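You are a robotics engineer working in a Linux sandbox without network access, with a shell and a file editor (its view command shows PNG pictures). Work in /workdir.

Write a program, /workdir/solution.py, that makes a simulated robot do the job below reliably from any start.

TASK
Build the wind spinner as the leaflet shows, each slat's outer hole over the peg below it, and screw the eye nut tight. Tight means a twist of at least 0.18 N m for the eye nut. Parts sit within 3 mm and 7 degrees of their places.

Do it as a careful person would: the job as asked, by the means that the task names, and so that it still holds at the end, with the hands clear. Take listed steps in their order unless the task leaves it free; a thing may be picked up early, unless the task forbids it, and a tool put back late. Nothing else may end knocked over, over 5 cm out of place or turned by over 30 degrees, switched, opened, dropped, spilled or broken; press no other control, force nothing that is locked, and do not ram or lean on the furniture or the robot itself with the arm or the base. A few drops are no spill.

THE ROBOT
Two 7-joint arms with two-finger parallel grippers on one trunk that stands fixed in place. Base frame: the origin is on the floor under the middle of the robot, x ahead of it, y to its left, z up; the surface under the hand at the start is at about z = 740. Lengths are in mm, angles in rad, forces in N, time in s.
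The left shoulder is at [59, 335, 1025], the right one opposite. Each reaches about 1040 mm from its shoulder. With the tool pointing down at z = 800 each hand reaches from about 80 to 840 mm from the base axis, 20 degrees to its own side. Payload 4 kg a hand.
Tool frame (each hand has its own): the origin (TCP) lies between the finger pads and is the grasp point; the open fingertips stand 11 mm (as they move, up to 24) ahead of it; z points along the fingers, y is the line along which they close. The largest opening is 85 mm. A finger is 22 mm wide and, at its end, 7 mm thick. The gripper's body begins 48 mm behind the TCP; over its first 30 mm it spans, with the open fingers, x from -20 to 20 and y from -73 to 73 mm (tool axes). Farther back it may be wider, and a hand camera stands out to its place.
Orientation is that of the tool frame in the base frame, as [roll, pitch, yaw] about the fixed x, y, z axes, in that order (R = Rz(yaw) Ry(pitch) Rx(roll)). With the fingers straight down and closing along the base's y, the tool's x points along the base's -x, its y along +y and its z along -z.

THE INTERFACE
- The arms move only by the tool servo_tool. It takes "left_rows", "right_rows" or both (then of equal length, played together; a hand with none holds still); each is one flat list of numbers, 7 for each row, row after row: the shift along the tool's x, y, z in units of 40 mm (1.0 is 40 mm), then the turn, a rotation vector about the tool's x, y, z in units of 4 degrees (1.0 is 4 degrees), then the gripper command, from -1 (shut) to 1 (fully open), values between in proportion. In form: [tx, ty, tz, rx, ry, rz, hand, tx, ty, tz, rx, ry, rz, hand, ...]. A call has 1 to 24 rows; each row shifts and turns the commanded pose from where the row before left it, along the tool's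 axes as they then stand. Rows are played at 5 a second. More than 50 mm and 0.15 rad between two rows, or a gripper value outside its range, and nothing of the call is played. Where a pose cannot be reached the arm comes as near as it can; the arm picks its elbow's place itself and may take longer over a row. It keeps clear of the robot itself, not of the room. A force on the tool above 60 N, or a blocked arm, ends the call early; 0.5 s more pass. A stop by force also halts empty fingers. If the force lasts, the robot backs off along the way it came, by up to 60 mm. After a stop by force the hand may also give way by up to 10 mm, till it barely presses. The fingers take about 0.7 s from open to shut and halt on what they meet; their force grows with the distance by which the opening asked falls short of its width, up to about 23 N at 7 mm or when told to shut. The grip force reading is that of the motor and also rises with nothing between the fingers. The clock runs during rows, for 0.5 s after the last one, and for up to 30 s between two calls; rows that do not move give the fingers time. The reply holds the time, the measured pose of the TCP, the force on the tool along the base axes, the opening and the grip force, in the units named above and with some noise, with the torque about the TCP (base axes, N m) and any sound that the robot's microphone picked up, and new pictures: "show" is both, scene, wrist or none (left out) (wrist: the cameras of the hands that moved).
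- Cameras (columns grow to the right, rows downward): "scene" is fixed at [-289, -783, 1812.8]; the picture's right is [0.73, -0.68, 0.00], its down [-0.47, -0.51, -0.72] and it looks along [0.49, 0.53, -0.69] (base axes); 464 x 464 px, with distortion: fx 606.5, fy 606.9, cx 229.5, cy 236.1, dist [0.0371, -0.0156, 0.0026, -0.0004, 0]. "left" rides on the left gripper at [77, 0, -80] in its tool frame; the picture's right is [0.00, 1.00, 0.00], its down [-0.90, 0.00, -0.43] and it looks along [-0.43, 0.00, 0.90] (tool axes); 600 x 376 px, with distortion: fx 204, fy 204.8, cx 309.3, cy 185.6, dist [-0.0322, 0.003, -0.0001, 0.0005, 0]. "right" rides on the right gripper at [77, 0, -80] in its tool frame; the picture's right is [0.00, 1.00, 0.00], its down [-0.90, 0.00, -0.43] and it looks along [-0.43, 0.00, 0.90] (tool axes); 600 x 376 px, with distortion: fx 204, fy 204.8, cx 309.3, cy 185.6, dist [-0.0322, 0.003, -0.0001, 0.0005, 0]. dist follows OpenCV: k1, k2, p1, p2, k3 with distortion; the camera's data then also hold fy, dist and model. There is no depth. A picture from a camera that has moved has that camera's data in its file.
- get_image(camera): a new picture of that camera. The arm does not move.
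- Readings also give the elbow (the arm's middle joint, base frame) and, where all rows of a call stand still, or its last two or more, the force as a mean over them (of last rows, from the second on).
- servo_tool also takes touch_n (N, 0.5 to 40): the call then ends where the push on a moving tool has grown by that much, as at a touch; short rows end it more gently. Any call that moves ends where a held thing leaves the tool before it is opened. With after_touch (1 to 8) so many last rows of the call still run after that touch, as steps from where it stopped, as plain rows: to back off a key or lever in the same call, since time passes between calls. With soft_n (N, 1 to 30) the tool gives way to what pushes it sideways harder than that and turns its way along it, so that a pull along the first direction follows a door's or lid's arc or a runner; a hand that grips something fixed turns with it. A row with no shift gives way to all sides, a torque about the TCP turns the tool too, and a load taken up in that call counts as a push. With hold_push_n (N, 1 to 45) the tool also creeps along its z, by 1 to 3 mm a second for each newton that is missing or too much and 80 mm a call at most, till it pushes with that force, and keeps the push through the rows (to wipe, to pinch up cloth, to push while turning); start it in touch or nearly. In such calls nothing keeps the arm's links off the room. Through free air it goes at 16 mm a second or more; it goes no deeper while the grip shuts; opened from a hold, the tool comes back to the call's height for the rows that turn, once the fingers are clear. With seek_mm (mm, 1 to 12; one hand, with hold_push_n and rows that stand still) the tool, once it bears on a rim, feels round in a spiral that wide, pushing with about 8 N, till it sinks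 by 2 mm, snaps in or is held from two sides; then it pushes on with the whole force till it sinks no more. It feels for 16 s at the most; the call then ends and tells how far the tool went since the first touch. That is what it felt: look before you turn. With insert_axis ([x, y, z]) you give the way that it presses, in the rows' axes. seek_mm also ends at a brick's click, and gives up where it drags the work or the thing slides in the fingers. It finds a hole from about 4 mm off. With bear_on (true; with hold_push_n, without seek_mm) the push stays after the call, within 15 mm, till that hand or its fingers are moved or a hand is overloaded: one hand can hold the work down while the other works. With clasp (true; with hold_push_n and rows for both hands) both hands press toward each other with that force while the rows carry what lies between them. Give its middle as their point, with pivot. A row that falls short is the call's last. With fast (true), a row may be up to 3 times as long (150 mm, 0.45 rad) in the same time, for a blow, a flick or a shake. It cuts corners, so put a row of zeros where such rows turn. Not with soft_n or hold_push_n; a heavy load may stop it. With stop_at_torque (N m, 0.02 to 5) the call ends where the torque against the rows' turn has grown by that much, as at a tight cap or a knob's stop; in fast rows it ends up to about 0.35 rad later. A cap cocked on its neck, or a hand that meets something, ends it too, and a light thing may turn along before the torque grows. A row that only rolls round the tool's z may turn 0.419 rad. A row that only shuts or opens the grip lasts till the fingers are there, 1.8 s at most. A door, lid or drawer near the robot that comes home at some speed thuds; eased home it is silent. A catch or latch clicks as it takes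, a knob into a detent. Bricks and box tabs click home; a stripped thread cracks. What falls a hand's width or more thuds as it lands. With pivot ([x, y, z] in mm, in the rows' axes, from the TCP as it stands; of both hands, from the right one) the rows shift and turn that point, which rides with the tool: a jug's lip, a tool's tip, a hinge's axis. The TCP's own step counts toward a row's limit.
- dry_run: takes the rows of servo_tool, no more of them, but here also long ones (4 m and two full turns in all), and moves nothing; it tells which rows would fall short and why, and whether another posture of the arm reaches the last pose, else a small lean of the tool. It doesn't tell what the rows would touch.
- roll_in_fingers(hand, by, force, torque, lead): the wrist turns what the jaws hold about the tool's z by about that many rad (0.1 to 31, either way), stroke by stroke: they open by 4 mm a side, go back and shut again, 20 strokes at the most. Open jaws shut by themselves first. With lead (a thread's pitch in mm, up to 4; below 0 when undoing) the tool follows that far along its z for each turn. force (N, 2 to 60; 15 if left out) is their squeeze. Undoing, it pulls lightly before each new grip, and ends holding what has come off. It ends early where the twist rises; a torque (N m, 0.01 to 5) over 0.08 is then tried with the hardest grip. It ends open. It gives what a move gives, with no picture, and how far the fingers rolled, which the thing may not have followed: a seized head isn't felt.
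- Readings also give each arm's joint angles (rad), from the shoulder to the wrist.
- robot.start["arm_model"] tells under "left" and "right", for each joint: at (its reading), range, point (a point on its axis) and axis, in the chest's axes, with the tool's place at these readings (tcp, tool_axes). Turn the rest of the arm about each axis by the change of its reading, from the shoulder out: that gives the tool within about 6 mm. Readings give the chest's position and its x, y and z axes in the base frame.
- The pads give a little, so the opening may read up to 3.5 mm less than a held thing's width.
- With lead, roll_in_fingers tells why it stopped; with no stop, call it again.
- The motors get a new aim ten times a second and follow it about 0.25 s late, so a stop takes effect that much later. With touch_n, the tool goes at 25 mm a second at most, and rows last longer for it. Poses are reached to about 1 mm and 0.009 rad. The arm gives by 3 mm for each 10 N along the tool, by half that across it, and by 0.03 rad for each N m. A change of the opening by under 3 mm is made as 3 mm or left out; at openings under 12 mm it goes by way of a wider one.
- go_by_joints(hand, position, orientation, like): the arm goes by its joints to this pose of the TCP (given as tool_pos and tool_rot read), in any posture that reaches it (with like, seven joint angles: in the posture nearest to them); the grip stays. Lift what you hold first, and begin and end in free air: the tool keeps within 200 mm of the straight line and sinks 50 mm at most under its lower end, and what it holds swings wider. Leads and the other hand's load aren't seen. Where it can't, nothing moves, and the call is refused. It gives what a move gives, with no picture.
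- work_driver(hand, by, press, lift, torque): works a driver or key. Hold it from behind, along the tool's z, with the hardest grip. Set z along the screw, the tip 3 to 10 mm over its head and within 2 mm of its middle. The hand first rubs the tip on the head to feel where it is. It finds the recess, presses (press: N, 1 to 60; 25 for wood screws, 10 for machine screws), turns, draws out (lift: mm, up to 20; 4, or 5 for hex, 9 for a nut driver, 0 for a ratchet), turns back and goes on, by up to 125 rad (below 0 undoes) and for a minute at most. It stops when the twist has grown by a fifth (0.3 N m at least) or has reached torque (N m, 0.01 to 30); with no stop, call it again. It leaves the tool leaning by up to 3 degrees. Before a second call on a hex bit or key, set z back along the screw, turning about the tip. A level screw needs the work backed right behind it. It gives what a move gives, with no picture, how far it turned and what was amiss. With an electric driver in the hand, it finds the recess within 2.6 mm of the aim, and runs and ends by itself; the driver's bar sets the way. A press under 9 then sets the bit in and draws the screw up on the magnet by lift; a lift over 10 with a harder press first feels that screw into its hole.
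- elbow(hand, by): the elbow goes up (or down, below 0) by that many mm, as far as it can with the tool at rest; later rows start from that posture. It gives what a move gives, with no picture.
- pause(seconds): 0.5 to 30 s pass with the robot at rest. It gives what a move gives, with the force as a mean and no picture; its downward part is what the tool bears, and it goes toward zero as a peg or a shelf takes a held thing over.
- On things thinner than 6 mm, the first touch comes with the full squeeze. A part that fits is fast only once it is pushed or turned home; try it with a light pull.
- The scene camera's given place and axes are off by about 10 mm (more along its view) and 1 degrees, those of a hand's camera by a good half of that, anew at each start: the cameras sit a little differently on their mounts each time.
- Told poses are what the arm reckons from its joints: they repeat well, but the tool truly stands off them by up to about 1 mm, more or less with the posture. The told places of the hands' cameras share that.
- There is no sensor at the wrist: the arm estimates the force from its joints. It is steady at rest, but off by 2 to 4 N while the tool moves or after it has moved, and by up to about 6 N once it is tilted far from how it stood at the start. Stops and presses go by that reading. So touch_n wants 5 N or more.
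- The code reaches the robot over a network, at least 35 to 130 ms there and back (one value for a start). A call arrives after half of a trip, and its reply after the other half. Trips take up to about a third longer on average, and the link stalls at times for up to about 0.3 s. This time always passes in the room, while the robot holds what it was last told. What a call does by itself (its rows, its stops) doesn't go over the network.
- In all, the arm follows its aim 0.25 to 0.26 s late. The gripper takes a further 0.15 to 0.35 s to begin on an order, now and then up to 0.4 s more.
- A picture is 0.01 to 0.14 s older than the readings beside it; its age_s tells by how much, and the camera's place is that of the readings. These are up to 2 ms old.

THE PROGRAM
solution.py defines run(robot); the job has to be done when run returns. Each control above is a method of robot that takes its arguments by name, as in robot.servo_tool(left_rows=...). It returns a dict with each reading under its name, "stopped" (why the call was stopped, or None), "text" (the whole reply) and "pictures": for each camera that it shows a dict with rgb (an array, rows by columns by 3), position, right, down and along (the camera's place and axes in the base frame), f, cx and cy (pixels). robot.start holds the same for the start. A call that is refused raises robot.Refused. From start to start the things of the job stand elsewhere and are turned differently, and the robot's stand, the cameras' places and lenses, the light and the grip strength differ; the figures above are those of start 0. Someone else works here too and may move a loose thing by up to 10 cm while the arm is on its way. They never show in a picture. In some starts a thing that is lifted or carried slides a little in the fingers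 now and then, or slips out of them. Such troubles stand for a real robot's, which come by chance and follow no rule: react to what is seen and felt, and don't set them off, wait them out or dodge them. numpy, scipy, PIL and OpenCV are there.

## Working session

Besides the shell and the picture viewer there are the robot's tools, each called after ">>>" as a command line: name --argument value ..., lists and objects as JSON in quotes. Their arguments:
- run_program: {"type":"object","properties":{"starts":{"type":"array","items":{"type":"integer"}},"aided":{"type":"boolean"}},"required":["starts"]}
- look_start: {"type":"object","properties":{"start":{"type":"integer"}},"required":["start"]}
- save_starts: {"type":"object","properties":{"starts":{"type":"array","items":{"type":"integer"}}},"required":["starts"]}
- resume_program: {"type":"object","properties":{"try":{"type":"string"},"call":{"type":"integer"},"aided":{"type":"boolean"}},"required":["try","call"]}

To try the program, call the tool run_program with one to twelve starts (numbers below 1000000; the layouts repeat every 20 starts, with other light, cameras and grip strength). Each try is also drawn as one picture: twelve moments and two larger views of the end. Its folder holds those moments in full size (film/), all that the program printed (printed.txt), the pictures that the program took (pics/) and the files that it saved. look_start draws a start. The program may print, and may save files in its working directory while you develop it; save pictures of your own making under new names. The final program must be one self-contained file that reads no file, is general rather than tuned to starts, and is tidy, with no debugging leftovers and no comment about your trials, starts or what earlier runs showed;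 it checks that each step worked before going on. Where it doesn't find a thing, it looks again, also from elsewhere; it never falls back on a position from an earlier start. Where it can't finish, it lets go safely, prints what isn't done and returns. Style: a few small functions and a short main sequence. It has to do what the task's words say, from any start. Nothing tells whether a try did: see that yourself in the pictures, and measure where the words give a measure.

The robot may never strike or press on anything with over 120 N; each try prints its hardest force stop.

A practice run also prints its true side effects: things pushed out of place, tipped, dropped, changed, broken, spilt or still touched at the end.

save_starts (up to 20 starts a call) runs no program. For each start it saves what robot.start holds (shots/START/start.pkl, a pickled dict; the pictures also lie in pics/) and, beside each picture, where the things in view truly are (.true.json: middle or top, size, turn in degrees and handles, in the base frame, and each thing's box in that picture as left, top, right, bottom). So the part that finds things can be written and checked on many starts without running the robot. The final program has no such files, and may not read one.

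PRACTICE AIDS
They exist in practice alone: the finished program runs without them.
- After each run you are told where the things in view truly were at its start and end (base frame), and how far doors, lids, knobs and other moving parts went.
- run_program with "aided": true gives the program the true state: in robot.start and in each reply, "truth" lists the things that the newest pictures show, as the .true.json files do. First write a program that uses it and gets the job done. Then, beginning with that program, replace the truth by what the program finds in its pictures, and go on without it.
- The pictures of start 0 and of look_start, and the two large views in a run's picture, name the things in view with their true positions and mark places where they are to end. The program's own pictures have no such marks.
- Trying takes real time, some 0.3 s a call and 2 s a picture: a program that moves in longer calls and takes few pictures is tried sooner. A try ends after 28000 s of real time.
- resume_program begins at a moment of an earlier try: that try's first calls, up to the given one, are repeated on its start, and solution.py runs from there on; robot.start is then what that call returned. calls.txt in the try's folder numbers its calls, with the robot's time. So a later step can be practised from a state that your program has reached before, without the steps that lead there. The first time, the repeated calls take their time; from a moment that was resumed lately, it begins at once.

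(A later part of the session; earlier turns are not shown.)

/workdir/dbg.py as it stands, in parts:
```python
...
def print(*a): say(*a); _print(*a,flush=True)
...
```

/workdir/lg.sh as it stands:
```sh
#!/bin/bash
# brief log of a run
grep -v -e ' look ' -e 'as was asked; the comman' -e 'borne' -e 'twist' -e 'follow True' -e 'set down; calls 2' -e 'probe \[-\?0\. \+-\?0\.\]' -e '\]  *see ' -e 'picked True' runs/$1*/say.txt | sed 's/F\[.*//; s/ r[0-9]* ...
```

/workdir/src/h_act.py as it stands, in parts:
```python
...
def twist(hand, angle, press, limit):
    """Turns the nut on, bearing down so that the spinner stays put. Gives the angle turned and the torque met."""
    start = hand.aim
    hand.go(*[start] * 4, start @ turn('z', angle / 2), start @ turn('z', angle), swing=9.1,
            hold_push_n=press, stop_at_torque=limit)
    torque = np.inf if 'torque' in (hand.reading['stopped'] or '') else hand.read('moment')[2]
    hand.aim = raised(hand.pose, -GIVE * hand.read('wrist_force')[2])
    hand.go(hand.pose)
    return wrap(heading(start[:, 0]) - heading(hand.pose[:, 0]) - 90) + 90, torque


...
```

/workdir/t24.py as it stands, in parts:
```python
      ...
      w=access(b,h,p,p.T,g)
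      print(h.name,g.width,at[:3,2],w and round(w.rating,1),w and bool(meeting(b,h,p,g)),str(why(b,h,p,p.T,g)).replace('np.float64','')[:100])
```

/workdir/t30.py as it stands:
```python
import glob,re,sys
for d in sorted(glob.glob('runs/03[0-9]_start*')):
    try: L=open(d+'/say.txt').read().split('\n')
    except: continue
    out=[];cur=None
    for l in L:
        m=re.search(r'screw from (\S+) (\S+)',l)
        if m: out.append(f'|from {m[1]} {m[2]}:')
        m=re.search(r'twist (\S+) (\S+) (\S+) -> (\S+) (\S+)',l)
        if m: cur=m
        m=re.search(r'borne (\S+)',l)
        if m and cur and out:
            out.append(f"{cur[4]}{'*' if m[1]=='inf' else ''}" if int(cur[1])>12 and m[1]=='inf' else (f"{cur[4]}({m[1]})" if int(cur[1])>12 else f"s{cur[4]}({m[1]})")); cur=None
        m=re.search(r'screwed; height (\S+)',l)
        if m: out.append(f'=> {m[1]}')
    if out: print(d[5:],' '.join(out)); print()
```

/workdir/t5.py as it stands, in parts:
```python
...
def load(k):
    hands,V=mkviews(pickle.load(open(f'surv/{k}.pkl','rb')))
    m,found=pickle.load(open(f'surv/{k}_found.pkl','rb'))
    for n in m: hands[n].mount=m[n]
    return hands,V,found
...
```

```bash
cd /workdir && grep -v 'not arrived' runs/044_start232/trace.txt | awk '$1>=264 && $1<=345' | cut -c1-260; sed -n 1,400p runs/044_start232/calls.txt | awk '$1>=277 && $1<=292' | cut -c1-330; python -c "
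import pickle,numpy as np
s=pickle.load(open('runs/044_start232/start.pkl','rb'));print(np.array(s['arm_model']['right']['range']))"
```

```text
264 988.6 servo r n1  p[ 380.1 -219.9  995.1] r[165.    4.8 -34.9] F[ 1.7  0.3 -0.3] M[-0.17  0.15 -0.05] op84.9 gf0.1 q[ 0.42  0.32  0.04  1.68  0.06  1.41 -1.  ] 
265 993.0 go_by r n0  p[ 400.2 -120.1  999.9] r[179.9 -20.1 -79.8] F[ 2.  -0.8 -1. ] M[-0.09  0.21 -0.04] op84.9 gf0.1 q[ 0.8   0.39  0.04  1.58  0.28  1.38 -2.24] 
266 993.7 servo r n1  p[ 400.2 -120.   999.7] r[179.9 -20.2 -79.8] F[ 1.9 -1.  -1. ] M[-0.07  0.19 -0.02] op84.9 gf0.0 q[ 0.8   0.39  0.04  1.58  0.28  1.38 -2.24] 
267 1024.4 servo r n1  p[ 399.9 -120.3 1014.8] r[179.9 -20.1 -79.8] F[ 2.2  0.2 -0.9] M[-0.29  0.21 -0.21] op84.9 gf0.1 q[ 0.8   0.38  0.04  1.55  0.28  1.42 -2.23] 
268 1028.2 go_by r n0  p[ 363.8    8.6 1015.3] r[179.8  35.  -90.5] F[ 1.7  1.7 -2.4] M[ 0.02  0.23 -0.01] op84.9 gf0.1 q[ 0.43  0.19 -0.06  1.95 -0.73  0.83 -1.61] 
269 1028.9 servo r n1  p[363.5   8.  989.8] r[179.8  35.  -90.5] F[ 1.1  0.5 -1.5] M[ 0.15  0.24 -0.05] op84.9 gf0.0 q[ 0.46  0.23 -0.02  2.   -0.8   0.78 -1.51] 
270 1030.3 servo r n4  p[363.9   8.9 839.1] r[179.9  34.9 -90.4] F[ 1.8  1.3 -0.7] M[-0.07  0.18  0.09] op84.9 gf0.1 q[ 0.17  0.61 -0.43  2.18 -1.27  0.3  -0.86] 
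271 1031.1 servo r n1  p[363.2   9.1 839. ] r[179.8  34.9 -90.5] F[ 1.9  1.  -0.7] M[-0.08  0.23  0.11] op84.9 gf0.1 q[ 0.17  0.61 -0.43  2.18 -1.27  0.3  -0.86] 
272 1033.1 servo r n1  p[363.2   9.1 839.1] r[179.8  34.9 -90.5] F[ 1.7  1.1 -0.5] M[-0.1   0.2   0.09] op44.0 gf0.1 q[ 0.17  0.61 -0.43  2.18 -1.27  0.3  -0.86] 
273 1034.4 servo r n1  p[361.9  30.5 806.2] r[179.8  34.9 -90.5] F[ 1.   2.2 -2.3] M[ 0.    0.08 -0.01] op44.0 gf0.0 q[ 0.12  0.76 -0.59  2.16 -1.59  0.13 -0.52] 
274 1036.3 servo r n7 {'touch_n': 9} p[362.6  48.8 781.7] r[179.8  34.9 -90.5] F[ 2.1  0.4 -2.3] M[0.14 0.27 0.1 ] op44.0 gf0.1 q[ 0.28  0.79 -0.43  2.14 -1.88  0.22 -0.27] 
275 1038.0 servo r n1  p[363.1  48.4 782. ] r[179.8  35.  -90.6] F[ 2.6  0.6 -1.8] M[0.07 0.35 0.1 ] op27.9 gf26.4 q[ 0.28  0.79 -0.43  2.14 -1.88  0.23 -0.27] 
276 1040.3 servo r n1 {'touch_n': 15} p[362.8  48.1 821.2] r[179.8  35.  -90.7] F[ 1.3  1.2 -1.7] M[-0.03  0.1  -0.05] op27.9 gf27.3 q[-0.03  0.87 -0.92  2.12 -1.79 -0.15 -0.31] 
277 1041.7 servo r n4  p[361.9   7.4 990. ] r[179.7  34.9 -90.7] F[ 0.2  1.3 -2.1] M[-0.07 -0.04 -0.11] op27.9 gf27.0 q[-0.45  0.86 -1.65  1.98 -2.33 -0.76  0.11] 
278 1043.2 servo r n4  p[ 362.6    7.6 1136.2] r[-179.9   35.   -90.6] F[ 0.7  0.5 -2. ] M[ 0.12  0.08 -0.16] op27.9 gf27.0 q[-0.48  0.76 -1.9   1.65 -2.53 -1.13  0.2 ] 
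280 1047.7 go_by r n0  p[ 515.1  269.8 1278.9] r[-99.6  -1.6 -22.4] F[ 0.9  3.7 -3.4] M[ 0.17 -0.29 -0.14] op27.9 gf26.8 q[ 0.1   0.67 -1.21  1.42 -1.46 -0.13  0.53] 
288 1049.0 servo l n2  p[ 379.7  519.8 1129.9] r[-179.9    0.   -59.7] F[-2.2  0.8 -0.9] M[ 0.01 -0.22  0.2 ] op85.2 gf0.0 q[-0.51  0.13  0.04  1.44 -0.01  1.56  1.59] 
289 1050.9 go_by l n0  p[ 380.1  520.3 1059.5] r[179.9   0.  -59.7] F[-1.1 -1.3  0.3] M[ 0.34 -0.19  0.21] op85.2 gf0.1 q[-0.51  0.16  0.04  1.64 -0.01  1.34  1.59] 
314 1053.0 servo l n2  p[ 379.8  519.9 1130.1] r[-179.9    0.   -59.7] F[-1.3 -0.5  0. ] M[ 0.28 -0.16  0.05] op85.2 gf0.1 q[-0.5   0.13  0.04  1.44 -0.01  1.56  1.59] 
315 1054.8 go_by l n0  p[ 380.3  520.1 1060.2] r[179.9   0.  -59.7] F[-1.5  0.3  0.5] M[ 0.13 -0.22  0.07] op85.2 gf0.0 q[-0.51  0.16  0.04  1.64 -0.01  1.35  1.59] 
340 1056.9 servo l n2  p[ 379.6  519.7 1129.8] r[-179.9    0.   -59.7] F[-1.3  0.4 -1.3] M[ 0.25 -0.42  0.09] op85.2 gf0.0 q[-0.5   0.13  0.04  1.44 -0.01  1.56  1.59] 
341 1058.9 go_by l n0  p[ 379.8  520.  1059.8] r[179.9   0.  -59.7] F[-1.  -0.6 -0.4] M[ 0.28 -0.09  0.12] op85.2 gf0.1 q[-0.5   0.16  0.04  1.64 -0.01  1.35  1.59] 
277 1041.7 s servo_tool
278 1043.2 s servo_tool
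279 1047.7 s go_by_joints
280 1049.0 s servo_tool
281 1050.9 s go_by_joints
282 1053.0 s servo_tool
283 1054.8 s go_by_joints
284 1056.9 s servo_tool
285 1058.9 s go_by_joints
286 1061.0 s servo_tool
287 1062.9 s go_by_joints
288 1065.0 s servo_tool
289 1067.1 s go_by_joints
290 1069.1 s servo_tool
291 1071.0 s go_by_joints
292 1073.3 s servo_tool
[[-3.05433  3.05433]
 [-2.19911  2.19911]
 [-3.05433  3.05433]
 [ 0.03491  2.53073]
 [-3.05433  3.05433]
 [-2.04204  2.04204]
 [-3.05433  3.05433]]
```

View /workdir/runs/044_start232/film.png

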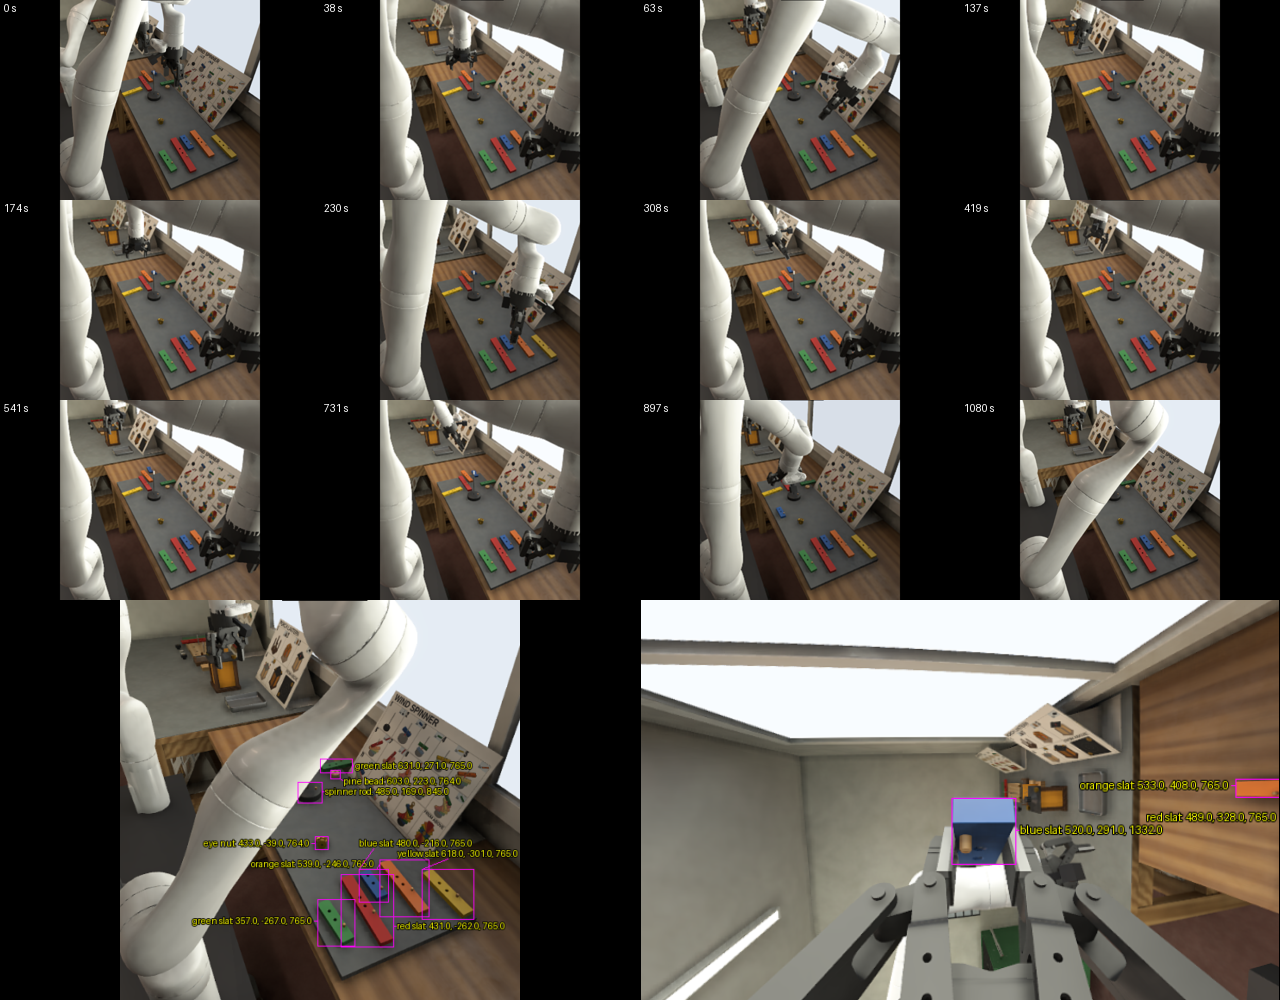

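```bash
cd /workdir && cat > t42.py <<'E'
import glob,re,numpy as np
for f in sorted(glob.glob('runs/0[2-4]*/trace.txt')):
    L=[l for l in open(f) if ' q[' in l]
    if len(L)<50: continue
    q=np.array([np.array(re.search(r'q\[(.*?)\]',l).group(1).split(),float) for l in L])
    n=[int(l.split()[0]) for l in L]
    try: ref=sum('REFUSED' in l for l in open(f.replace('trace','say')))
    except: ref=-1
    neg=[n[i] for i in range(len(L)) if q[i,5]<0]
    print(f[5:-10],len(L),'ref',ref,'min q6',q[:,5].min(),'n<0.3',(q[:,5]<0.3).sum(),'neg',neg[:3],len(neg),'minq2',q[:,1].min(), 'max|q3|',abs(q[:,2]).max())
E
python t42.py; cat x_res.py
```

```text
020_start22 67 ref -1 min q6 0.34 n<0.3 0 neg [] 0 minq2 -0.87 max|q3| 2.74
021_start22 51 ref -1 min q6 -0.07 n<0.3 48 neg [33, 34] 2 minq2 -0.04 max|q3| 0.04
026_start0 63 ref -1 min q6 1.13 n<0.3 0 neg [] 0 minq2 0.38 max|q3| 1.81
027_start0 56 ref -1 min q6 1.26 n<0.3 0 neg [] 0 minq2 0.64 max|q3| 1.8
029_start0 102 ref -1 min q6 0.6 n<0.3 0 neg [] 0 minq2 0.16 max|q3| 1.04
030_start42 1241 ref -1 min q6 0.35 n<0.3 0 neg [] 0 minq2 0.02 max|q3| 1.83
030_start45 932 ref -1 min q6 0.04 n<0.3 8 neg [] 0 minq2 -0.07 max|q3| 1.86
030_start50 665 ref -1 min q6 -0.04 n<0.3 10 neg [229, 230, 231] 3 minq2 -0.03 max|q3| 1.93
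030_start56 1408 ref -1 min q6 0.11 n<0.3 12 neg [] 0 minq2 0.04 max|q3| 1.57
032_start0 124 ref -1 min q6 0.59 n<0.3 0 neg [] 0 minq2 0.16 max|q3| 0.77
033_start41 572 ref -1 min q6 0.25 n<0.3 3 neg [] 0 minq2 0.04 max|q3| 1.58
033_start43 639 ref -1 min q6 0.24 n<0.3 3 neg [] 0 minq2 -0.11 max|q3| 1.57
033_start46 831 ref -1 min q6 0.17 n<0.3 6 neg [] 0 minq2 -0.52 max|q3| 2.23
033_start47 631 ref -1 min q6 0.11 n<0.3 4 neg [] 0 minq2 0.04 max|q3| 1.57
033_start52 601 ref -1 min q6 0.19 n<0.3 4 neg [] 0 minq2 0.04 max|q3| 1.57
033_start53 373 ref -1 min q6 0.59 n<0.3 0 neg [] 0 minq2 0.04 max|q3| 1.56
033_start59 679 ref -1 min q6 0.39 n<0.3 0 neg [] 0 minq2 -0.07 max|q3| 1.57
033_start76 534 ref -1 min q6 0.22 n<0.3 4 neg [] 0 minq2 0.04 max|q3| 1.56
034_start44 580 ref 4 min q6 0.03 n<0.3 4 neg [] 0 minq2 0.05 max|q3| 1.85
034_start48 477 ref 3 min q6 -0.04 n<0.3 7 neg [52, 53, 54] 3 minq2 -0.56 max|q3| 2.28
034_start49 522 ref 3 min q6 -0.29 n<0.3 18 neg [33, 34, 35] 16 minq2 0.05 max|q3| 1.84
034_start51 614 ref 0 min q6 0.36 n<0.3 0 neg [] 0 minq2 -0.66 max|q3| 1.9
034_start54 515 ref 2 min q6 0.25 n<0.3 4 neg [] 0 minq2 0.05 max|q3| 1.79
034_start55 497 ref 2 min q6 0.19 n<0.3 4 neg [] 0 minq2 -0.15 max|q3| 1.56
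034_start63 543 ref 3 min q6 0.26 n<0.3 2 neg [] 0 minq2 -0.11 max|q3| 1.56
034_start72 676 ref 4 min q6 0.18 n<0.3 7 neg [] 0 minq2 -0.08 max|q3| 1.57
034_start73 561 ref 3 min q6 0.24 n<0.3 4 neg [] 0 minq2 -0.04 max|q3| 1.56
034_start79 672 ref 2 min q6 0.39 n<0.3 0 neg [] 0 minq2 0.04 max|q3| 1.56
035_start39 90 ref 0 min q6 0.59 n<0.3 0 neg [] 0 minq2 0.05 max|q3| 1.56
037_start57 127 ref 1 min q6 -0.18 n<0.3 11 neg [75, 76, 77] 4 minq2 0.05 max|q3| 1.56
037_start58 97 ref 1 min q6 0.15 n<0.3 2 neg [] 0 minq2 -0.8 max|q3| 2.22
037_start60 490 ref 4 min q6 -0.35 n<0.3 7 neg [74, 75, 76] 4 minq2 -0.14 max|q3| 2.07
037_start61 589 ref 0 min q6 0.25 n<0.3 3 neg [] 0 minq2 0.04 max|q3| 1.56
037_start62 114 ref 0 min q6 0.55 n<0.3 0 neg [] 0 minq2 0.05 max|q3| 1.56
037_start65 105 ref 0 min q6 0.37 n<0.3 0 neg [] 0 minq2 -0.06 max|q3| 1.89
037_start66 97 ref 0 min q6 0.59 n<0.3 0 neg [] 0 minq2 0.04 max|q3| 1.56
037_start67 120 ref 0 min q6 0.14 n<0.3 4 neg [] 0 minq2 0.05 max|q3| 1.56
037_start70 91 ref 1 min q6 -0.44 n<0.3 6 neg [85, 86, 87] 6 minq2 0.04 max|q3| 1.56
037_start96 87 ref 0 min q6 0.59 n<0.3 0 neg [] 0 minq2 0.04 max|q3| 1.57
038_start116 1091 ref 0 min q6 0.24 n<0.3 4 neg [] 0 minq2 0.04 max|q3| 1.84
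038_start77 501 ref 2 min q6 -0.35 n<0.3 18 neg [75, 76, 77] 11 minq2 0.02 max|q3| 1.92
038_start78 599 ref 3 min q6 -0.2 n<0.3 15 neg [137, 138, 139] 3 minq2 -0.82 max|q3| 2.19
038_start82 677 ref 0 min q6 0.48 n<0.3 0 neg [] 0 minq2 0.04 max|q3| 1.86
038_start85 547 ref 4 min q6 -0.09 n<0.3 7 neg [227, 228, 229] 4 minq2 0.02 max|q3| 1.56
038_start86 588 ref 4 min q6 0.17 n<0.3 6 neg [] 0 minq2 -0.53 max|q3| 2.23
038_start87 359 ref 1 min q6 -0.33 n<0.3 10 neg [178, 179, 180] 7 minq2 -0.04 max|q3| 1.89
038_start90 532 ref 1 min q6 -0.41 n<0.3 14 neg [82, 83, 84] 14 minq2 -0.01 max|q3| 1.97
044_start116 687 ref 1 min q6 0.37 n<0.3 0 neg [] 0 minq2 0.04 max|q3| 1.64
044_start229 475 ref 1 min q6 -0.28 n<0.3 14 neg [33, 34, 35] 14 minq2 0.04 max|q3| 1.77
044_start232 296 ref 200 min q6 -1.13 n<0.3 16 neg [233, 235, 236] 10 minq2 0.04 max|q3| 1.9
044_start239 624 ref 2 min q6 0.38 n<0.3 0 neg [] 0 minq2 0.04 max|q3| 1.56
044_start250 669 ref 0 min q6 -0.42 n<0.3 14 neg [82, 83, 84] 14 minq2 -0.01 max|q3| 1.96
044_start271 466 ref 0 min q6 0.3 n<0.3 0 neg [] 0 minq2 -0.65 max|q3| 1.88
044_start288 693 ref 4 min q6 -0.19 n<0.3 16 neg [51, 52, 53] 4 minq2 -0.57 max|q3| 2.27
044_start87 588 ref 1 min q6 0.13 n<0.3 4 neg [] 0 minq2 0.04 max|q3| 1.56
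def _run(robot):
    b=resume(robot,'/workdir/runs/017_start0',399)
    while b.needed(): next_step(b)
    for h in b.hands: b.park(h)
```

```bash
cd /workdir && for s in 250 288; do echo "=== $s"; ./lg.sh 044_start$s 200 | grep -v -e '== step' -e '  pick ' | head -50; done; sed -i 's/03\[0-9\]_/04[0-9]_/' t30.py; python t30.py
```

```text
=== 250
[62 232s]    inspect False NOT STACKED
[62 232s] survey 12 of 12 foot [397.85  33.82 754.65] h-152.4 t0.0 ['blue [614.03 462.78 739.65] h94.4 t0.0', 'red [470.71 471.91 751.85] h-27.1 t14.4', 'nut [491.98 -32.52 769.56] h123.3 t104.9']
[84 306s]    set down; calls 3 height -0.3 r p[383.   26.4 804. ] 
[111 357s]    set down; calls 3 height -0.6 r p[385.1  20.6 817.4] 
[138 411s]    set down; calls 3 height 0.1 r p[391.9  19.2 830.4] 
[161 452s]    set down; calls 3 height -0.8 r p[397.1  17.6 843. ] 
[174 473s] Trying again: the fingers did not close on the red part.
[207 562s]    inspect False NOT STACKED
[207 562s]    inspect False NOT STACKED
[238 706s]    inspect False NOT STACKED
[238 706s]    inspect False NOT STACKED
[238 706s] survey 8 of 8 foot [399.79  33.58 754.65] h-152.0 t0.0 ['red [470.82 472.19 751.13] h-27.1 t14.0', 'blue [614.05 462.86 739.65] h94.5 t0.0', 'nut [492.05 -31.97 768.78] h122.1 t105.0']
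[258 773s]    set down; calls 3 height -1.1 r p[402.6  21.  856.1] 
[284 830s]    set down; calls 3 height -1.1 l p[390.9  41.8 867.6] 
[300 872s]   hand over
[311 895s]   handed over l p[ 472.8  -78.5 1037.2] 
[313 899s]   lay down
[323 917s]   laid nut [437.32 228.13 754.64] h-134.7 t0.0
[343 954s]    set down; calls 3 height -0.3 l p[387.   39.  883.1] 
[371 1011s]    set down; calls 3 height -0.4 l p[394.7  32.9 893.3] 
[408 1074s]   lay down
[416 1092s]   laid blue [438.72 150.8  754.64] h-180.0 t0.0
[436 1125s]    set down; calls 3 height -0.9 l p[411.5  40.6 920.8] 
[460 1176s]    on rod; probe [ 0. -0.] l p[397.6  33.2 952.1] 
[463 1180s]    set down; calls 3 height -0.8 l p[397.5  32.9 932.4] 
[494 1223s]    inspect True NOT STACKED
[499 1232s]   screw from 5.6 left
[565 1417s]   stopped: servo_tool stopped in row 7 (left hand): the torque grew by the amount asked; the commanded pose is now the measured one
[575 1429s]   stopped: servo_tool stopped in row 7 (left hand): the torque grew by the amount asked; the commanded pose is now the measured one
[604 1466s]   stopped: servo_tool stopped in row 7 (left hand): the torque grew by the amount asked; the commanded pose is now the measured one
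[613 1478s] Trying again: the left hand was stopped on its way.
[645 1561s]    inspect False NOT STACKED
[645 1561s]    follow False rod moved [0. 0.] rod-top [ 0. -0.] turn 0.0
[645 1561s]    inspect True NOT STACKED
[645 1561s] survey 1 of 1 foot [420.54  14.52 754.65] h160.1 t0.0 []
[650 1594s]   screw from 0.1 left
[659 1610s]   stopped: servo_tool stopped in row 6 (left hand): the torque grew by the amount asked; the commanded pose is now the measured one
[664 1616s]   stopped: servo_tool stopped in row 6 (left hand): the torque grew by the amount asked; the commanded pose is now the measured one
[666 1620s]   screwed; height 0 rss 360
[668 1622s] The wind spinner is built and its eye nut is tight.
=== 288
[31 91s] survey 12 of 12 foot [406.88 118.39 754.57] h-96.6 t0.0 ['nut [521.93  28.13 768.75] h-75.1 t106.8']
[53 160s]    set down; calls 3 height -0.2 r p[405.3 100.8 806.2] 
[80 218s]    set down; calls 3 height -0.3 l p[402.8 134.4 817.1] 
[97 250s] REFUSED go_by_joints it found no way there; nothing moved
[109 274s]    set down; calls 3 height -0.2 r p[416.1 106.  832.3] 
[133 322s]    set down; calls 3 height -0.4 l p[419.7 109.5 843.4] 
[149 348s]   stopped: go_by_joints stopped (left hand): the held thing left the tool; the commanded pose is now the measured one
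[149 348s]   TEXT ['heard: thud']
[149 352s] Trying again: the part has slipped out of the fingers.
[181 436s]    inspect False NOT STACKED
[181 436s]    inspect False NOT STACKED
[181 436s] survey 8 of 8 foot [405.05 119.59 754.57] h-98.5 t0.0 ['nut [521.93  27.99 768.98] h-74.5 t106.5']
[202 511s]    set down; calls 3 height -0.5 l p[396.2 121.9 855.9] 
[228 562s]    set down; calls 3 height -0.7 r p[395.5 118.8 868.9] 
[252 613s]    on rod; probe [ 0. -0.] r p[395.1 114.4 953.6] 
[255 619s]    set down; calls 3 height -0.8 r p[395.1 114.6 881.8] 
[281 674s]    set down; calls 3 height 0.8 l p[407.7 120.8 892.7] 
[298 710s] REFUSED go_by_joints it found no way there; nothing moved
[310 733s]    set down; calls 3 height -1.0 r p[401.3 109.1 907.8] 
[348 829s]   hand over
[351 832s] REFUSED go_by_joints it found no way there; nothing moved
[363 852s]   handed over r p[ 464.4 -125.  1036.4] 
[367 860s]   lay down
[369 861s] REFUSED go_by_joints it found no way there; nothing moved
[371 866s]   stopped: go_by_joints stopped (right hand): the held thing left the tool; the commanded pose is now the measured one
[371 866s]   TEXT ['heard: thud']
[371 869s] Trying again: the part has slipped out of the fingers.
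[403 957s]    inspect False NOT STACKED
[403 957s]    inspect False NOT STACKED
[403 957s] survey 2 of 2 foot [404.35 116.23 754.57] h-98.4 t0.0 ['nut [ 499.77 -393.58  800.42] h69.4 t27.3']
[424 1040s]    set down; calls 3 height -0.4 l p[406.5 120.3 931.4] 
[433 1062s] Trying again: the nut part is not where it was.
[466 1144s]    inspect False NOT STACKED
[466 1144s]    inspect False NOT STACKED
[466 1144s] survey 1 of 1 foot [404.02 115.48 754.57] h-98.7 t0.0 ['nut [570.35 -21.2  780.51] h84.5 t102.0']
[466 1144s] Trying again: no hand can get at the nut part.
[498 1252s]    inspect False NOT STACKED
[498 1252s]    inspect False NOT STACKED
[530 1407s]    inspect False NOT STACKED
[530 1407s]    inspect False NOT STACKED
[530 1407s] survey 1 of 1 foot [404.33 115.08 754.57] h-98.7 t0.0 ['nut [ 508.7  -394.16  752.73] h-23.8 t105.0']
[539 1440s]   hand over
[550 1464s]   handed over l p[ 473.3  -79.8 1037.2] 
[552 1468s]   lay down
[564 1500s]   laid nut [462.86 229.84 754.57] h133.1 t0.0
[590 1551s]    inspect True NOT STACKED
[595 1560s]   screw from 1.2 left
[675 1759s]   stopped: servo_tool stopped in row 11 (left hand): the torque grew by the amount asked; the commanded pose is now the measured one
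[687 1774s]   stopped: servo_tool stopped in row 6 (left hand): the torque grew by the amount asked; the commanded pose is now the measured one
[694 1784s]   screwed; height 0 rss 355
044_start116 |from 4.8 left: 73(0.01) 171(0.11) 180(0.15) 180(-0.06) 180(0.06) 180(-0.06) 180(0.06) 180(0.01) 180(-0.01) 180(-0.16) 32* s12(0.13) s12(0.04) 63* s12(0.22) s12(0.02) 56(0.05) 162* s12(0.52) s12(0.33) => 0

044_start229 |from 4.8 right: 153(0.01) 179(0.07) 180(0.02) 180(0.01) 181(0.0) 180(-0.03) 180(-0.04) 180(-0.05) 180(-0.01) 180(-0.04) 180(0.03) 55* s12(0.25) s12(0.21) s12(0.49) s10(inf) => 0

044_start239 |from 3.7 left: 178(0.06) 180(-0.03) 180(-0.05) 180(0.16) 181(0.05) 180(0.11) 180(-0.01) 180(0.01) 180(0.08) 180(-0.07) 180(-0.02) 50* s12(0.33) s8(inf) => 0

044_start250 |from 5.6 left: 167(0.02) 179(0.05) 180(0.03) 180(0.12) 180(0.03) 180(0.06) 180(0.02) 180(0.07) 180(-0.09) 180(0.02) 180(0.06) 16* s12(-0.01) 14* s12(0.22) s12(0.37) s12(0.22) s12(0.1) 10* s12(0.13) |from 0.1 left: 70(0.55) s1(inf) s11(inf) => 0

044_start271 |from 3.8 left: 109(0.09) 177(-0.07) 180(0.12) 180(-0.12) 180(0.06) 180(0.09) 180(-0.03) 181(-0.16) 180(0.14) 180(-0.06) 180(0.1) 106* s12(0.25) s12(0.61) s10(inf) => 0

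044_start288 |from 1.2 left: 180(0.15) 45(0.08) 168(-0.06) 179(0.1) 180(0.07) 180(0.26) s12(0.07) 170(0.13) 179(0.13) 179(0.14) 180(-0.06) 180(0.06) 180(-0.04) 51* s12(0.24) s11(inf) s12(0.46) => 0

044_start87 |from 3.0 right: 152(-0.06) 178(-0.02) 180(-0.13) 180(-0.02) 180(-0.04) 180(0.01) 180(0.07) 180(-0.03) 180(0.02) 180(0.09) 37* s12(-0.08) 140(0.14) 82* s12(0.48) s10(inf) => 0
```

```bash
cd /workdir && awk '$1>=555 && $1<=668 || /not arrived/' runs/044_start250/trace.txt | awk '/^55[5-9]/{f=1} f' | sed 's/q\[.*\]//; s/stop_at_torque/T/; s/hold_push_n/P/; s/np.float64//g; s/stopped in row/row/; s/; the comm.*//' | cut -c1-220 | awk '$1<=614 || $1>=646'
```

```text
555 1391.7 servo l n1  p[398.4  33.  961.1] r[-179.9   -0.3 -130.1] F[-1.2 -0.4  0.3] M[ 0.11 -0.28  0.1 ] op46.1 gf0.1  
556 1397.0 servo l n24  p[397.6  33.1 961.8] r[-179.4    0.5   50. ] F[-1.3 -1.2 -1.5] M[ 0.05 -0.07  0.18] op46.1 gf0.1  
557 1397.8 servo l n1  p[397.8  33.3 962.5] r[179.8  -0.2  50. ] F[-2.4 -0.5 -1.7] M[ 0.08 -0.22  0.13] op46.1 gf0.0  
558 1399.2 servo l n1  p[398.2  32.9 962.5] r[179.7  -0.2  50. ] F[-1.  -1.7 -1.6] M[ 0.05 -0.21  0.11] op6.9 gf40.0  
559 1407.0 servo l n24 {'P': (35.0), 'T': 0.3} p[399.7  33.  961.5] r[-179.6    0.4 -129.8] F[-3.3  5.9 33.9] M[0.03 0.13 0.3 ] op6.9 gf40.0  
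560 1407.8 servo l n1  p[399.2  33.1 961.6] r[-179.7    0.4 -130.3] F[ 1.2 -1.   2.6] M[-0.12  0.06  0.19] op6.9 gf40.0  
561 1409.2 servo l n1  p[398.4  33.4 960.5] r[-179.7    0.4 -130.3] F[-1.  -0.2 -0.2] M[-0.23  0.07  0.24] op46.1 gf0.1  
562 1414.6 servo l n24  p[396.8  33.5 960.5] r[-179.7    0.1   49.3] F[ 0.  -0.5  0.7] M[0.07 0.13 0.12] op46.1 gf0.0  
563 1415.3 servo l n1  p[399.1  34.4 961.7] r[179.7   0.2  49.7] F[-0.3  0.   0.5] M[-0.11  0.08  0.02] op46.1 gf0.0  
564 1416.9 servo l n1  p[399.4  34.  962.1] r[179.7   0.2  49.7] F[ 1.4 -1.4  1. ] M[-0.22  0.08  0.02] op6.9 gf39.8  
565 1418.9 servo l n24 {'P': (35.0), 'T': 0.3} p[399.8  33.9 961.8] r[179.8   0.1  34.2] F[-0.6  2.   1.4] M[0.04 0.14 0.08] op6.9 gf39.7  row 7 (left hand): the torque grew by the amount asked
   not arrived: miss [  -1.28   -0.44    0.24    0.08   -0.33 -164.51]
566 1419.7 servo l n1  p[399.9  33.8 961.8] r[179.8   0.1  34.2] F[-2.1  2.8  2.1] M[0.01 0.13 0.09] op6.9 gf39.7  
567 1421.1 servo l n1  p[400.3  32.9 961.9] r[179.8   0.1  34.2] F[-1.   0.6  0.8] M[-0.03 -0.04  0.08] op46.1 gf0.0  
568 1421.8 servo l n1  p[399.3  32.4 962.3] r[179.8   0.1  34.2] F[-1.   0.4  1.1] M[-0.01 -0.09  0.03] op46.1 gf0.1  
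569 1423.4 servo l n1  p[398.9  32.9 962.1] r[179.9   0.1  34.2] F[-2.1  2.1  1. ] M[ 0.05 -0.05 -0.01] op6.9 gf39.9  
570 1425.2 servo l n6 {'P': (35.0), 'T': 0.45} p[399.3  32.8 962.1] r[179.4   0.   22.4] F[-9.3  8.6 35.2] M[0.28 0.03 0.02] op6.9 gf40.0  
571 1425.9 servo l n1  p[399.1  33.1 962.1] r[179.8   0.1  21.9] F[-3.5  2.6  1.4] M[ 0.07 -0.29 -0.01] op6.9 gf40.2  
572 1427.1 servo l n1  p[399.5  32.6 961.1] r[179.8   0.1  21.9] F[-1.9  0.5  0.5] M[-0.08 -0.3   0.03] op46.1 gf0.1  
573 1427.9 servo l n1  p[398.8  33.3 961.4] r[-179.8    0.2   21.4] F[-1.6  0.6  0.8] M[-0.06 -0.26 -0.02] op46.1 gf0.1  
574 1429.4 servo l n1  p[398.4  33.1 961.9] r[-179.8   -0.1   21.6] F[-1.1  0.1  0.1] M[-0.09 -0.14 -0.02] op6.9 gf39.5  
575 1431.4 servo l n22 {'P': (35.0), 'T': 0.3} p[398.4  33.4 961.8] r[180.   -0.4   7.8] F[-1.2  1.8  0.9] M[0.02 0.22 0.11] op6.9 gf39.6  row 7 (left hand): the torque grew by the amount asked
   not arrived: miss [   0.12    0.06    0.17    0.49    0.2  -141.23]
576 1432.2 servo l n1  p[398.6  33.  961.8] r[-179.9   -0.3    7.9] F[-1.6  1.7  0.5] M[0.06 0.27 0.16] op6.9 gf39.7  
577 1433.6 servo l n1  p[398.8  32.8 961.9] r[-179.9   -0.3    7.9] F[-0.1 -0.2  0.1] M[0.06 0.16 0.24] op46.1 gf0.0  
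578 1434.3 servo l n1  p[399.   32.5 962. ] r[179.8   0.1   8.4] F[ 0.1 -0.3 -0.1] M[0.11 0.16 0.27] op46.1 gf0.0  
579 1435.9 servo l n1  p[399.1  33.3 961.9] r[179.9   0.1   8.4] F[-0.8  2.  -0.1] M[0.1  0.06 0.24] op6.9 gf39.5  
580 1437.7 servo l n6 {'P': (35.0), 'T': 0.45} p[402.8  33.1 961.7] r[179.7  -0.6  -3.4] F[-3.   7.2 33.2] M[0.31 0.06 0.38] op6.9 gf39.5  
   not arrived: miss [-4.28  0.36  0.27  0.36  0.55 -0.71]
581 1438.6 servo l n1  p[402.1  32.9 961.6] r[179.9  -0.7  -3.7] F[2.5 1.6 3.1] M[ 0.09 -0.42  0.16] op6.9 gf39.7  
582 1440.5 servo l n1  p[402.1  32.7 961.5] r[179.9  -0.6  -3.6] F[-0.9  0.5  0. ] M[ 0.03 -0.1   0.16] op46.1 gf0.0  
583 1441.2 servo l n1  p[395.9  33.  960.5] r[-179.7    0.4   -4.1] F[-1.   0.3  0.1] M[ 0.08 -0.05  0.11] op46.1 gf0.1  
584 1442.0 servo l n1  p[398.3  33.3 961.4] r[180.    0.2  -3.7] F[-0.9  0.1 -0.7] M[ 0.02 -0.01  0.2 ] op46.1 gf0.0  
585 1443.6 servo l n1  p[398.2  33.3 961.3] r[180.    0.2  -3.8] F[-1.3  0.9 -0.7] M[-0.02 -0.07  0.19] op6.9 gf40.5  
586 1445.4 servo l n6 {'P': (35.0), 'T': 0.45} p[400.5  33.3 961.1] r[179.9  -0.8 -15.3] F[-1.9  6.3 32.6] M[0.01 0.19 0.45] op7.1 gf39.7  
587 1446.1 servo l n1  p[400.5  33.4 961.1] r[180.   -0.6 -15.7] F[4.  0.5 1.7] M[-0.29 -0.21  0.19] op7.1 gf40.1  
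588 1447.9 servo l n1  p[400.5  33.4 961.1] r[180.   -0.5 -15.6] F[ 0.4  0.2 -1.1] M[-0.17  0.13  0.08] op46.1 gf0.0  
589 1448.7 servo l n1  p[395.7  33.6 959.6] r[-179.9    1.   -16. ] F[ 0.1 -0.2 -0.6] M[-0.06  0.02  0.05] op46.1 gf0.0  
590 1449.5 servo l n1  p[398.5  33.6 961.6] r[179.9  -0.1 -16. ] F[-0.6  0.  -1.3] M[-0.13 -0.04  0.1 ] op46.1 gf0.0  
591 1451.0 servo l n1  p[399.   33.7 961.6] r[180.   -0.1 -15.9] F[-0.1  2.  -1.3] M[ 0.02 -0.06  0.11] op7.1 gf39.7  
592 1452.8 servo l n6 {'P': (35.0), 'T': 0.45} p[403.6  32.8 961.2] r[-179.9   -1.3  -26.9] F[ 0.3  6.  32. ] M[ 0.15 -0.11  0.42] op7.1 gf39.7  
   not arrived: miss [-5.08  0.66  0.77  0.52  1.21 -0.83]
593 1453.6 servo l n1  p[402.6  32.3 961.3] r[-179.8   -1.3  -27.7] F[4.4 0.4 2.4] M[-0.22 -0.25  0.29] op7.1 gf39.7  
594 1455.5 servo l n1  p[403.1  32.4 961.3] r[-179.9   -1.2  -27.7] F[ 0.4  0.3 -0.6] M[-0.27  0.19  0.2 ] op46.1 gf0.1  
595 1456.2 servo l n1  p[394.5  33.8 958.9] r[-179.9    1.2  -28.7] F[ 0.2 -0.4 -0.2] M[0.03 0.06 0.23] op46.1 gf0.1  
   not arrived: miss [ 4.02 -0.34  3.07 -0.65 -1.02  1.03]
596 1457.0 servo l n1  p[398.3  33.6 962.2] r[179.7   0.3 -27.6] F[-0.4 -1.  -0.9] M[ 0.    0.05 -0.04] op46.1 gf0.1  
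597 1458.6 servo l n1  p[398.7  34.4 961.9] r[179.9   0.3 -27.5] F[1.4 1.3 0.2] M[0.09 0.1  0.1 ] op6.9 gf39.7  
598 1460.5 servo l n6 {'P': (35.0), 'T': 0.45} p[403.3  33.  960.9] r[-179.7   -1.5  -38.9] F[ 2.2  5.8 32.8] M[-0.28 -0.1   0.43] op7.1 gf39.8  
   not arrived: miss [-4.78  0.46  1.07  0.7   1.36 -0.77]
599 1461.2 servo l n1  p[399.4  32.6 961.2] r[180.   -0.6 -39.6] F[-0.2  0.7  3.6] M[-0.45 -0.25  0.36] op7.1 gf40.0  
600 1462.6 servo l n1  p[398.9  33.4 959.3] r[179.6   0.  -39.6] F[-1.   0.   0.9] M[-0.13  0.01  0.33] op46.1 gf0.1  
   not arrived: miss [ 4.4 -0.4  1.6 -0.4 -1.6  0.7]
601 1463.3 servo l n1  p[393.8  33.7 960.1] r[179.4   1.5 -40.6] F[-1.2  1.1  0.1] M[-0.37 -0.21  0.35] op46.1 gf0.0  
   not arrived: miss [ 4.72 -0.24  1.87 -0.5  -1.53  1.02]
602 1464.1 servo l n1  p[398.3  33.5 962.3] r[-179.9    0.1  -39.3] F[-1.2  0.2 -0.2] M[-0.08 -0.11  0.26] op46.1 gf0.1  
603 1465.5 servo l n1  p[398.2  33.3 962.3] r[-179.9    0.1  -39.3] F[-1.4 -0.5  0. ] M[-0.17  0.02  0.26] op6.9 gf39.7  
604 1467.4 servo l n16 {'P': (35.0), 'T': 0.3} p[404.1  34.9 961.6] r[-179.8   -1.1  -49.5] F[-0.7  2.1  2.5] M[0.03 0.06 0.22] op7.1 gf40.3  row 7 (left hand): the torque grew by the amount asked
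   not arrived: miss [ -5.58  -1.44   0.37   1.22   0.13 -90.29]
605 1468.2 servo l n1  p[403.2  34.6 961.8] r[-179.6   -1.2  -49.5] F[0.7 1.5 1. ] M[0.12 0.11 0.21] op7.1 gf40.0  
606 1469.6 servo l n1  p[403.3  34.4 962.9] r[-179.6   -1.2  -49.6] F[-0.6  0.5  0.7] M[0.06 0.04 0.13] op46.1 gf0.1  
607 1470.3 servo l n1  p[397.9  32.8 963.3] r[-179.5   -0.2  -49.5] F[-1.1  0.5  0.5] M[ 0.12 -0.16  0.08] op46.1 gf0.0  
608 1471.1 servo l n1  p[398.5  33.6 962.1] r[179.9  -0.2 -49.5] F[-0.9 -0.2  1.1] M[ 0.19 -0.2   0.15] op46.1 gf0.0  
609 1472.5 servo l n1  p[400.2  34.5 962.3] r[-179.7   -0.2  -49.5] F[1.5 1.5 1.2] M[ 0.41 -0.43  0.21] op7.1 gf39.2  
610 1474.2 servo l n6 {'P': (35.0), 'T': 0.45} p[405.8  31.7 961.4] r[-179.3   -1.8  -61. ] F[ 6.6  3.1 30.6] M[-0.17 -0.08  0.18] op7.1 gf40.2  
   not arrived: miss [-7.28  1.76  0.57  1.26  1.51 -0.55]
611 1475.0 servo l n1  p[402.6  32.  961.8] r[-179.3   -1.2  -61.3] F[ 5.6 -0.8  4.1] M[-0.11 -0.35  0.1 ] op7.1 gf39.4  
612 1477.3 servo l n1  p[403.7  31.9 962. ] r[-179.3   -1.1  -61.3] F[ 0.9 -0.6 -1.4] M[-0.03  0.29  0.05] op46.1 gf0.1  
613 1478.1 servo l n1  p[391.5  34.8 958.6] r[178.9   1.5 -62.1] F[ 0.8 -0.6 -0.8] M[-0.12  0.3   0.07] op46.1 gf0.1  
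   not arrived: miss [ 7.02 -1.34  3.37 -0.78 -1.69  0.79]
614 1479.0 servo l n2  p[ 393.3   34.  1029.7] r[178.9   1.7 -62.1] F[-0.3 -0.7 -0.9] M[0.23 0.19 0.  ] op46.1 gf0.1  
   not arrived: miss [ 5.22 -0.54  2.27 -0.98 -1.8   0.79]
646 1586.0 go_by r n0  p[ 380.2 -519.9 1060.3] r[-179.8    0.1   59.9] F[1.  1.4 2. ] M[-0.29  0.24  0.1 ] op85.3 gf0.0  
647 1590.4 go_by l n0  p[ 416.9   17.4 1035.1] r[-179.9   -0.1  -60.9] F[ 0.5  1.1 -1.1] M[-0.2   0.2   0.11] op84.8 gf0.0  
648 1591.2 servo l n1  p[ 415.4   17.6 1035.7] r[-179.4   -0.6  -60.9] F[ 0.4  1.2 -0.9] M[-0.24  0.16  0.19] op84.8 gf0.1  
649 1591.9 servo l n1  p[ 415.5   17.7 1035.4] r[-179.4   -0.5  -60.9] F[ 0.4  1.3 -1. ] M[-0.24  0.16  0.19] op84.8 gf0.0  
650 1593.5 servo l n1  p[ 415.6   17.7 1035.3] r[-179.4   -0.5  -60.9] F[ 0.6  1.1 -0.9] M[-0.21  0.17  0.19] op46.1 gf0.1  
651 1594.6 servo l n2  p[416.1  16.9 962. ] r[-180.    -0.2  -61.8] F[-0.8 -0.6  1.8] M[-0.02  0.15  0.34] op46.1 gf0.1  
652 1595.9 servo l n1  p[416.   16.9 962.1] r[-180.    -0.2  -61.6] F[-0.7 -0.2  1.3] M[-0.05  0.13  0.4 ] op7.1 gf39.8  
653 1599.6 servo l n12 {'P': (35.0), 'T': 0.3} p[418.1  12.6 961.1] r[-179.3   -0.3 -130.3] F[-1.3 -0.8 33. ] M[-0.1   0.3   0.66] op7.1 gf39.6  
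   not arrived: miss [-1.89  4.02  0.87  0.69  0.36 -1.33]
654 1600.4 servo l n1  p[416.5  13.7 961.4] r[-179.6   -0.5 -131.6] F[ 0.5 -4.1  5.4] M[-0.27  0.04  0.2 ] op6.9 gf39.7  
655 1602.2 servo l n1  p[416.5  13.7 961.1] r[-179.7   -0.4 -131.6] F[ 0.5 -0.4  0.4] M[-0.17  0.09  0.11] op46.1 gf0.1  
656 1607.5 servo l n24  p[414.3  20.3 959.3] r[-179.3   -0.3   47.1] F[-0.2 -0.8 -1.3] M[ 0.09 -0.06  0.12] op46.1 gf0.0  
   not arrived: miss [ 1.91 -3.68  2.67 -0.7  -0.34  1.29]
657 1608.3 servo l n1  p[416.3  16.6 962.2] r[179.9  -0.2  48.5] F[-0.7 -0.2 -1.3] M[ 0.   -0.24  0.05] op46.1 gf0.0  
658 1609.7 servo l n1  p[417.3  15.9 962.6] r[179.7  -0.2  48.5] F[ 1.2 -2.5 -0.2] M[ 0.06 -0.25  0.06] op6.9 gf39.1  
659 1611.4 servo l n6 {'P': (35.0), 'T': 0.45} p[418.6  15.9 962.1] r[179.6   0.2  47. ] F[-0.6  2.  -1.2] M[-0.04  0.08  0.21] op7.1 gf40.0  row 6 (left hand): the torque grew by the amount asked
   not arrived: miss [ -2.39   0.72  -0.13   0.4    0.12 -10.59]
660 1612.2 servo l n1  p[418.6  15.8 962.1] r[179.6   0.2  47. ] F[-2.7  3.2  1.2] M[-0.01  0.08  0.21] op7.1 gf40.1  
661 1613.9 servo l n1  p[418.7  15.8 962.1] r[179.7   0.2  47.1] F[-0.8  0.8 -1.6] M[-0.18 -0.06  0.18] op46.1 gf0.0  
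662 1614.7 servo l n1  p[416.9  15.8 961.1] r[179.7   0.2  47. ] F[-1.2  1.  -1.7] M[-0.13 -0.1   0.16] op46.1 gf0.0  
663 1616.3 servo l n1  p[417.   15.2 961.4] r[179.6   0.2  47. ] F[ 0.  -0.6 -0.7] M[-0.24 -0.17  0.13] op6.9 gf39.9  
664 1618.4 servo l n6 {'P': (35.0), 'T': 0.45} p[418.5  12.7 960.9] r[179.6   0.1  36.2] F[-1.7 -1.4  0.4] M[-0.07 -0.01  0.22] op7.1 gf39.7  row 6 (left hand): the torque grew by the amount asked
   not arrived: miss [-2.29  3.92  1.07  0.37  0.13 -1.23]
665 1619.1 servo l n1  p[418.5  12.7 960.9] r[179.6   0.1  36.2] F[-2.7 -1.1  0.6] M[-0.05 -0.04  0.21] op7.1 gf39.8  
666 1620.5 servo l n1  p[419.8  12.5 960.8] r[179.1   0.1  36.2] F[-2.  -0.4 -0.5] M[-0.14 -0.16  0.17] op46.1 gf0.0  
667 1621.5 servo l n2  p[ 418.7   13.9 1031.6] r[178.9   0.   36.2] F[-0.2 -0.1  1. ] M[-0.08  0.15  0.1 ] op46.1 gf0.1  
668 1622.2 servo l n1  p[ 418.4   12.3 1030.7] r[179.7   0.1  36.2] F[-0.2 -0.1  1.4] M[-0.11  0.19  0.09] op46.1 gf0.0  
```

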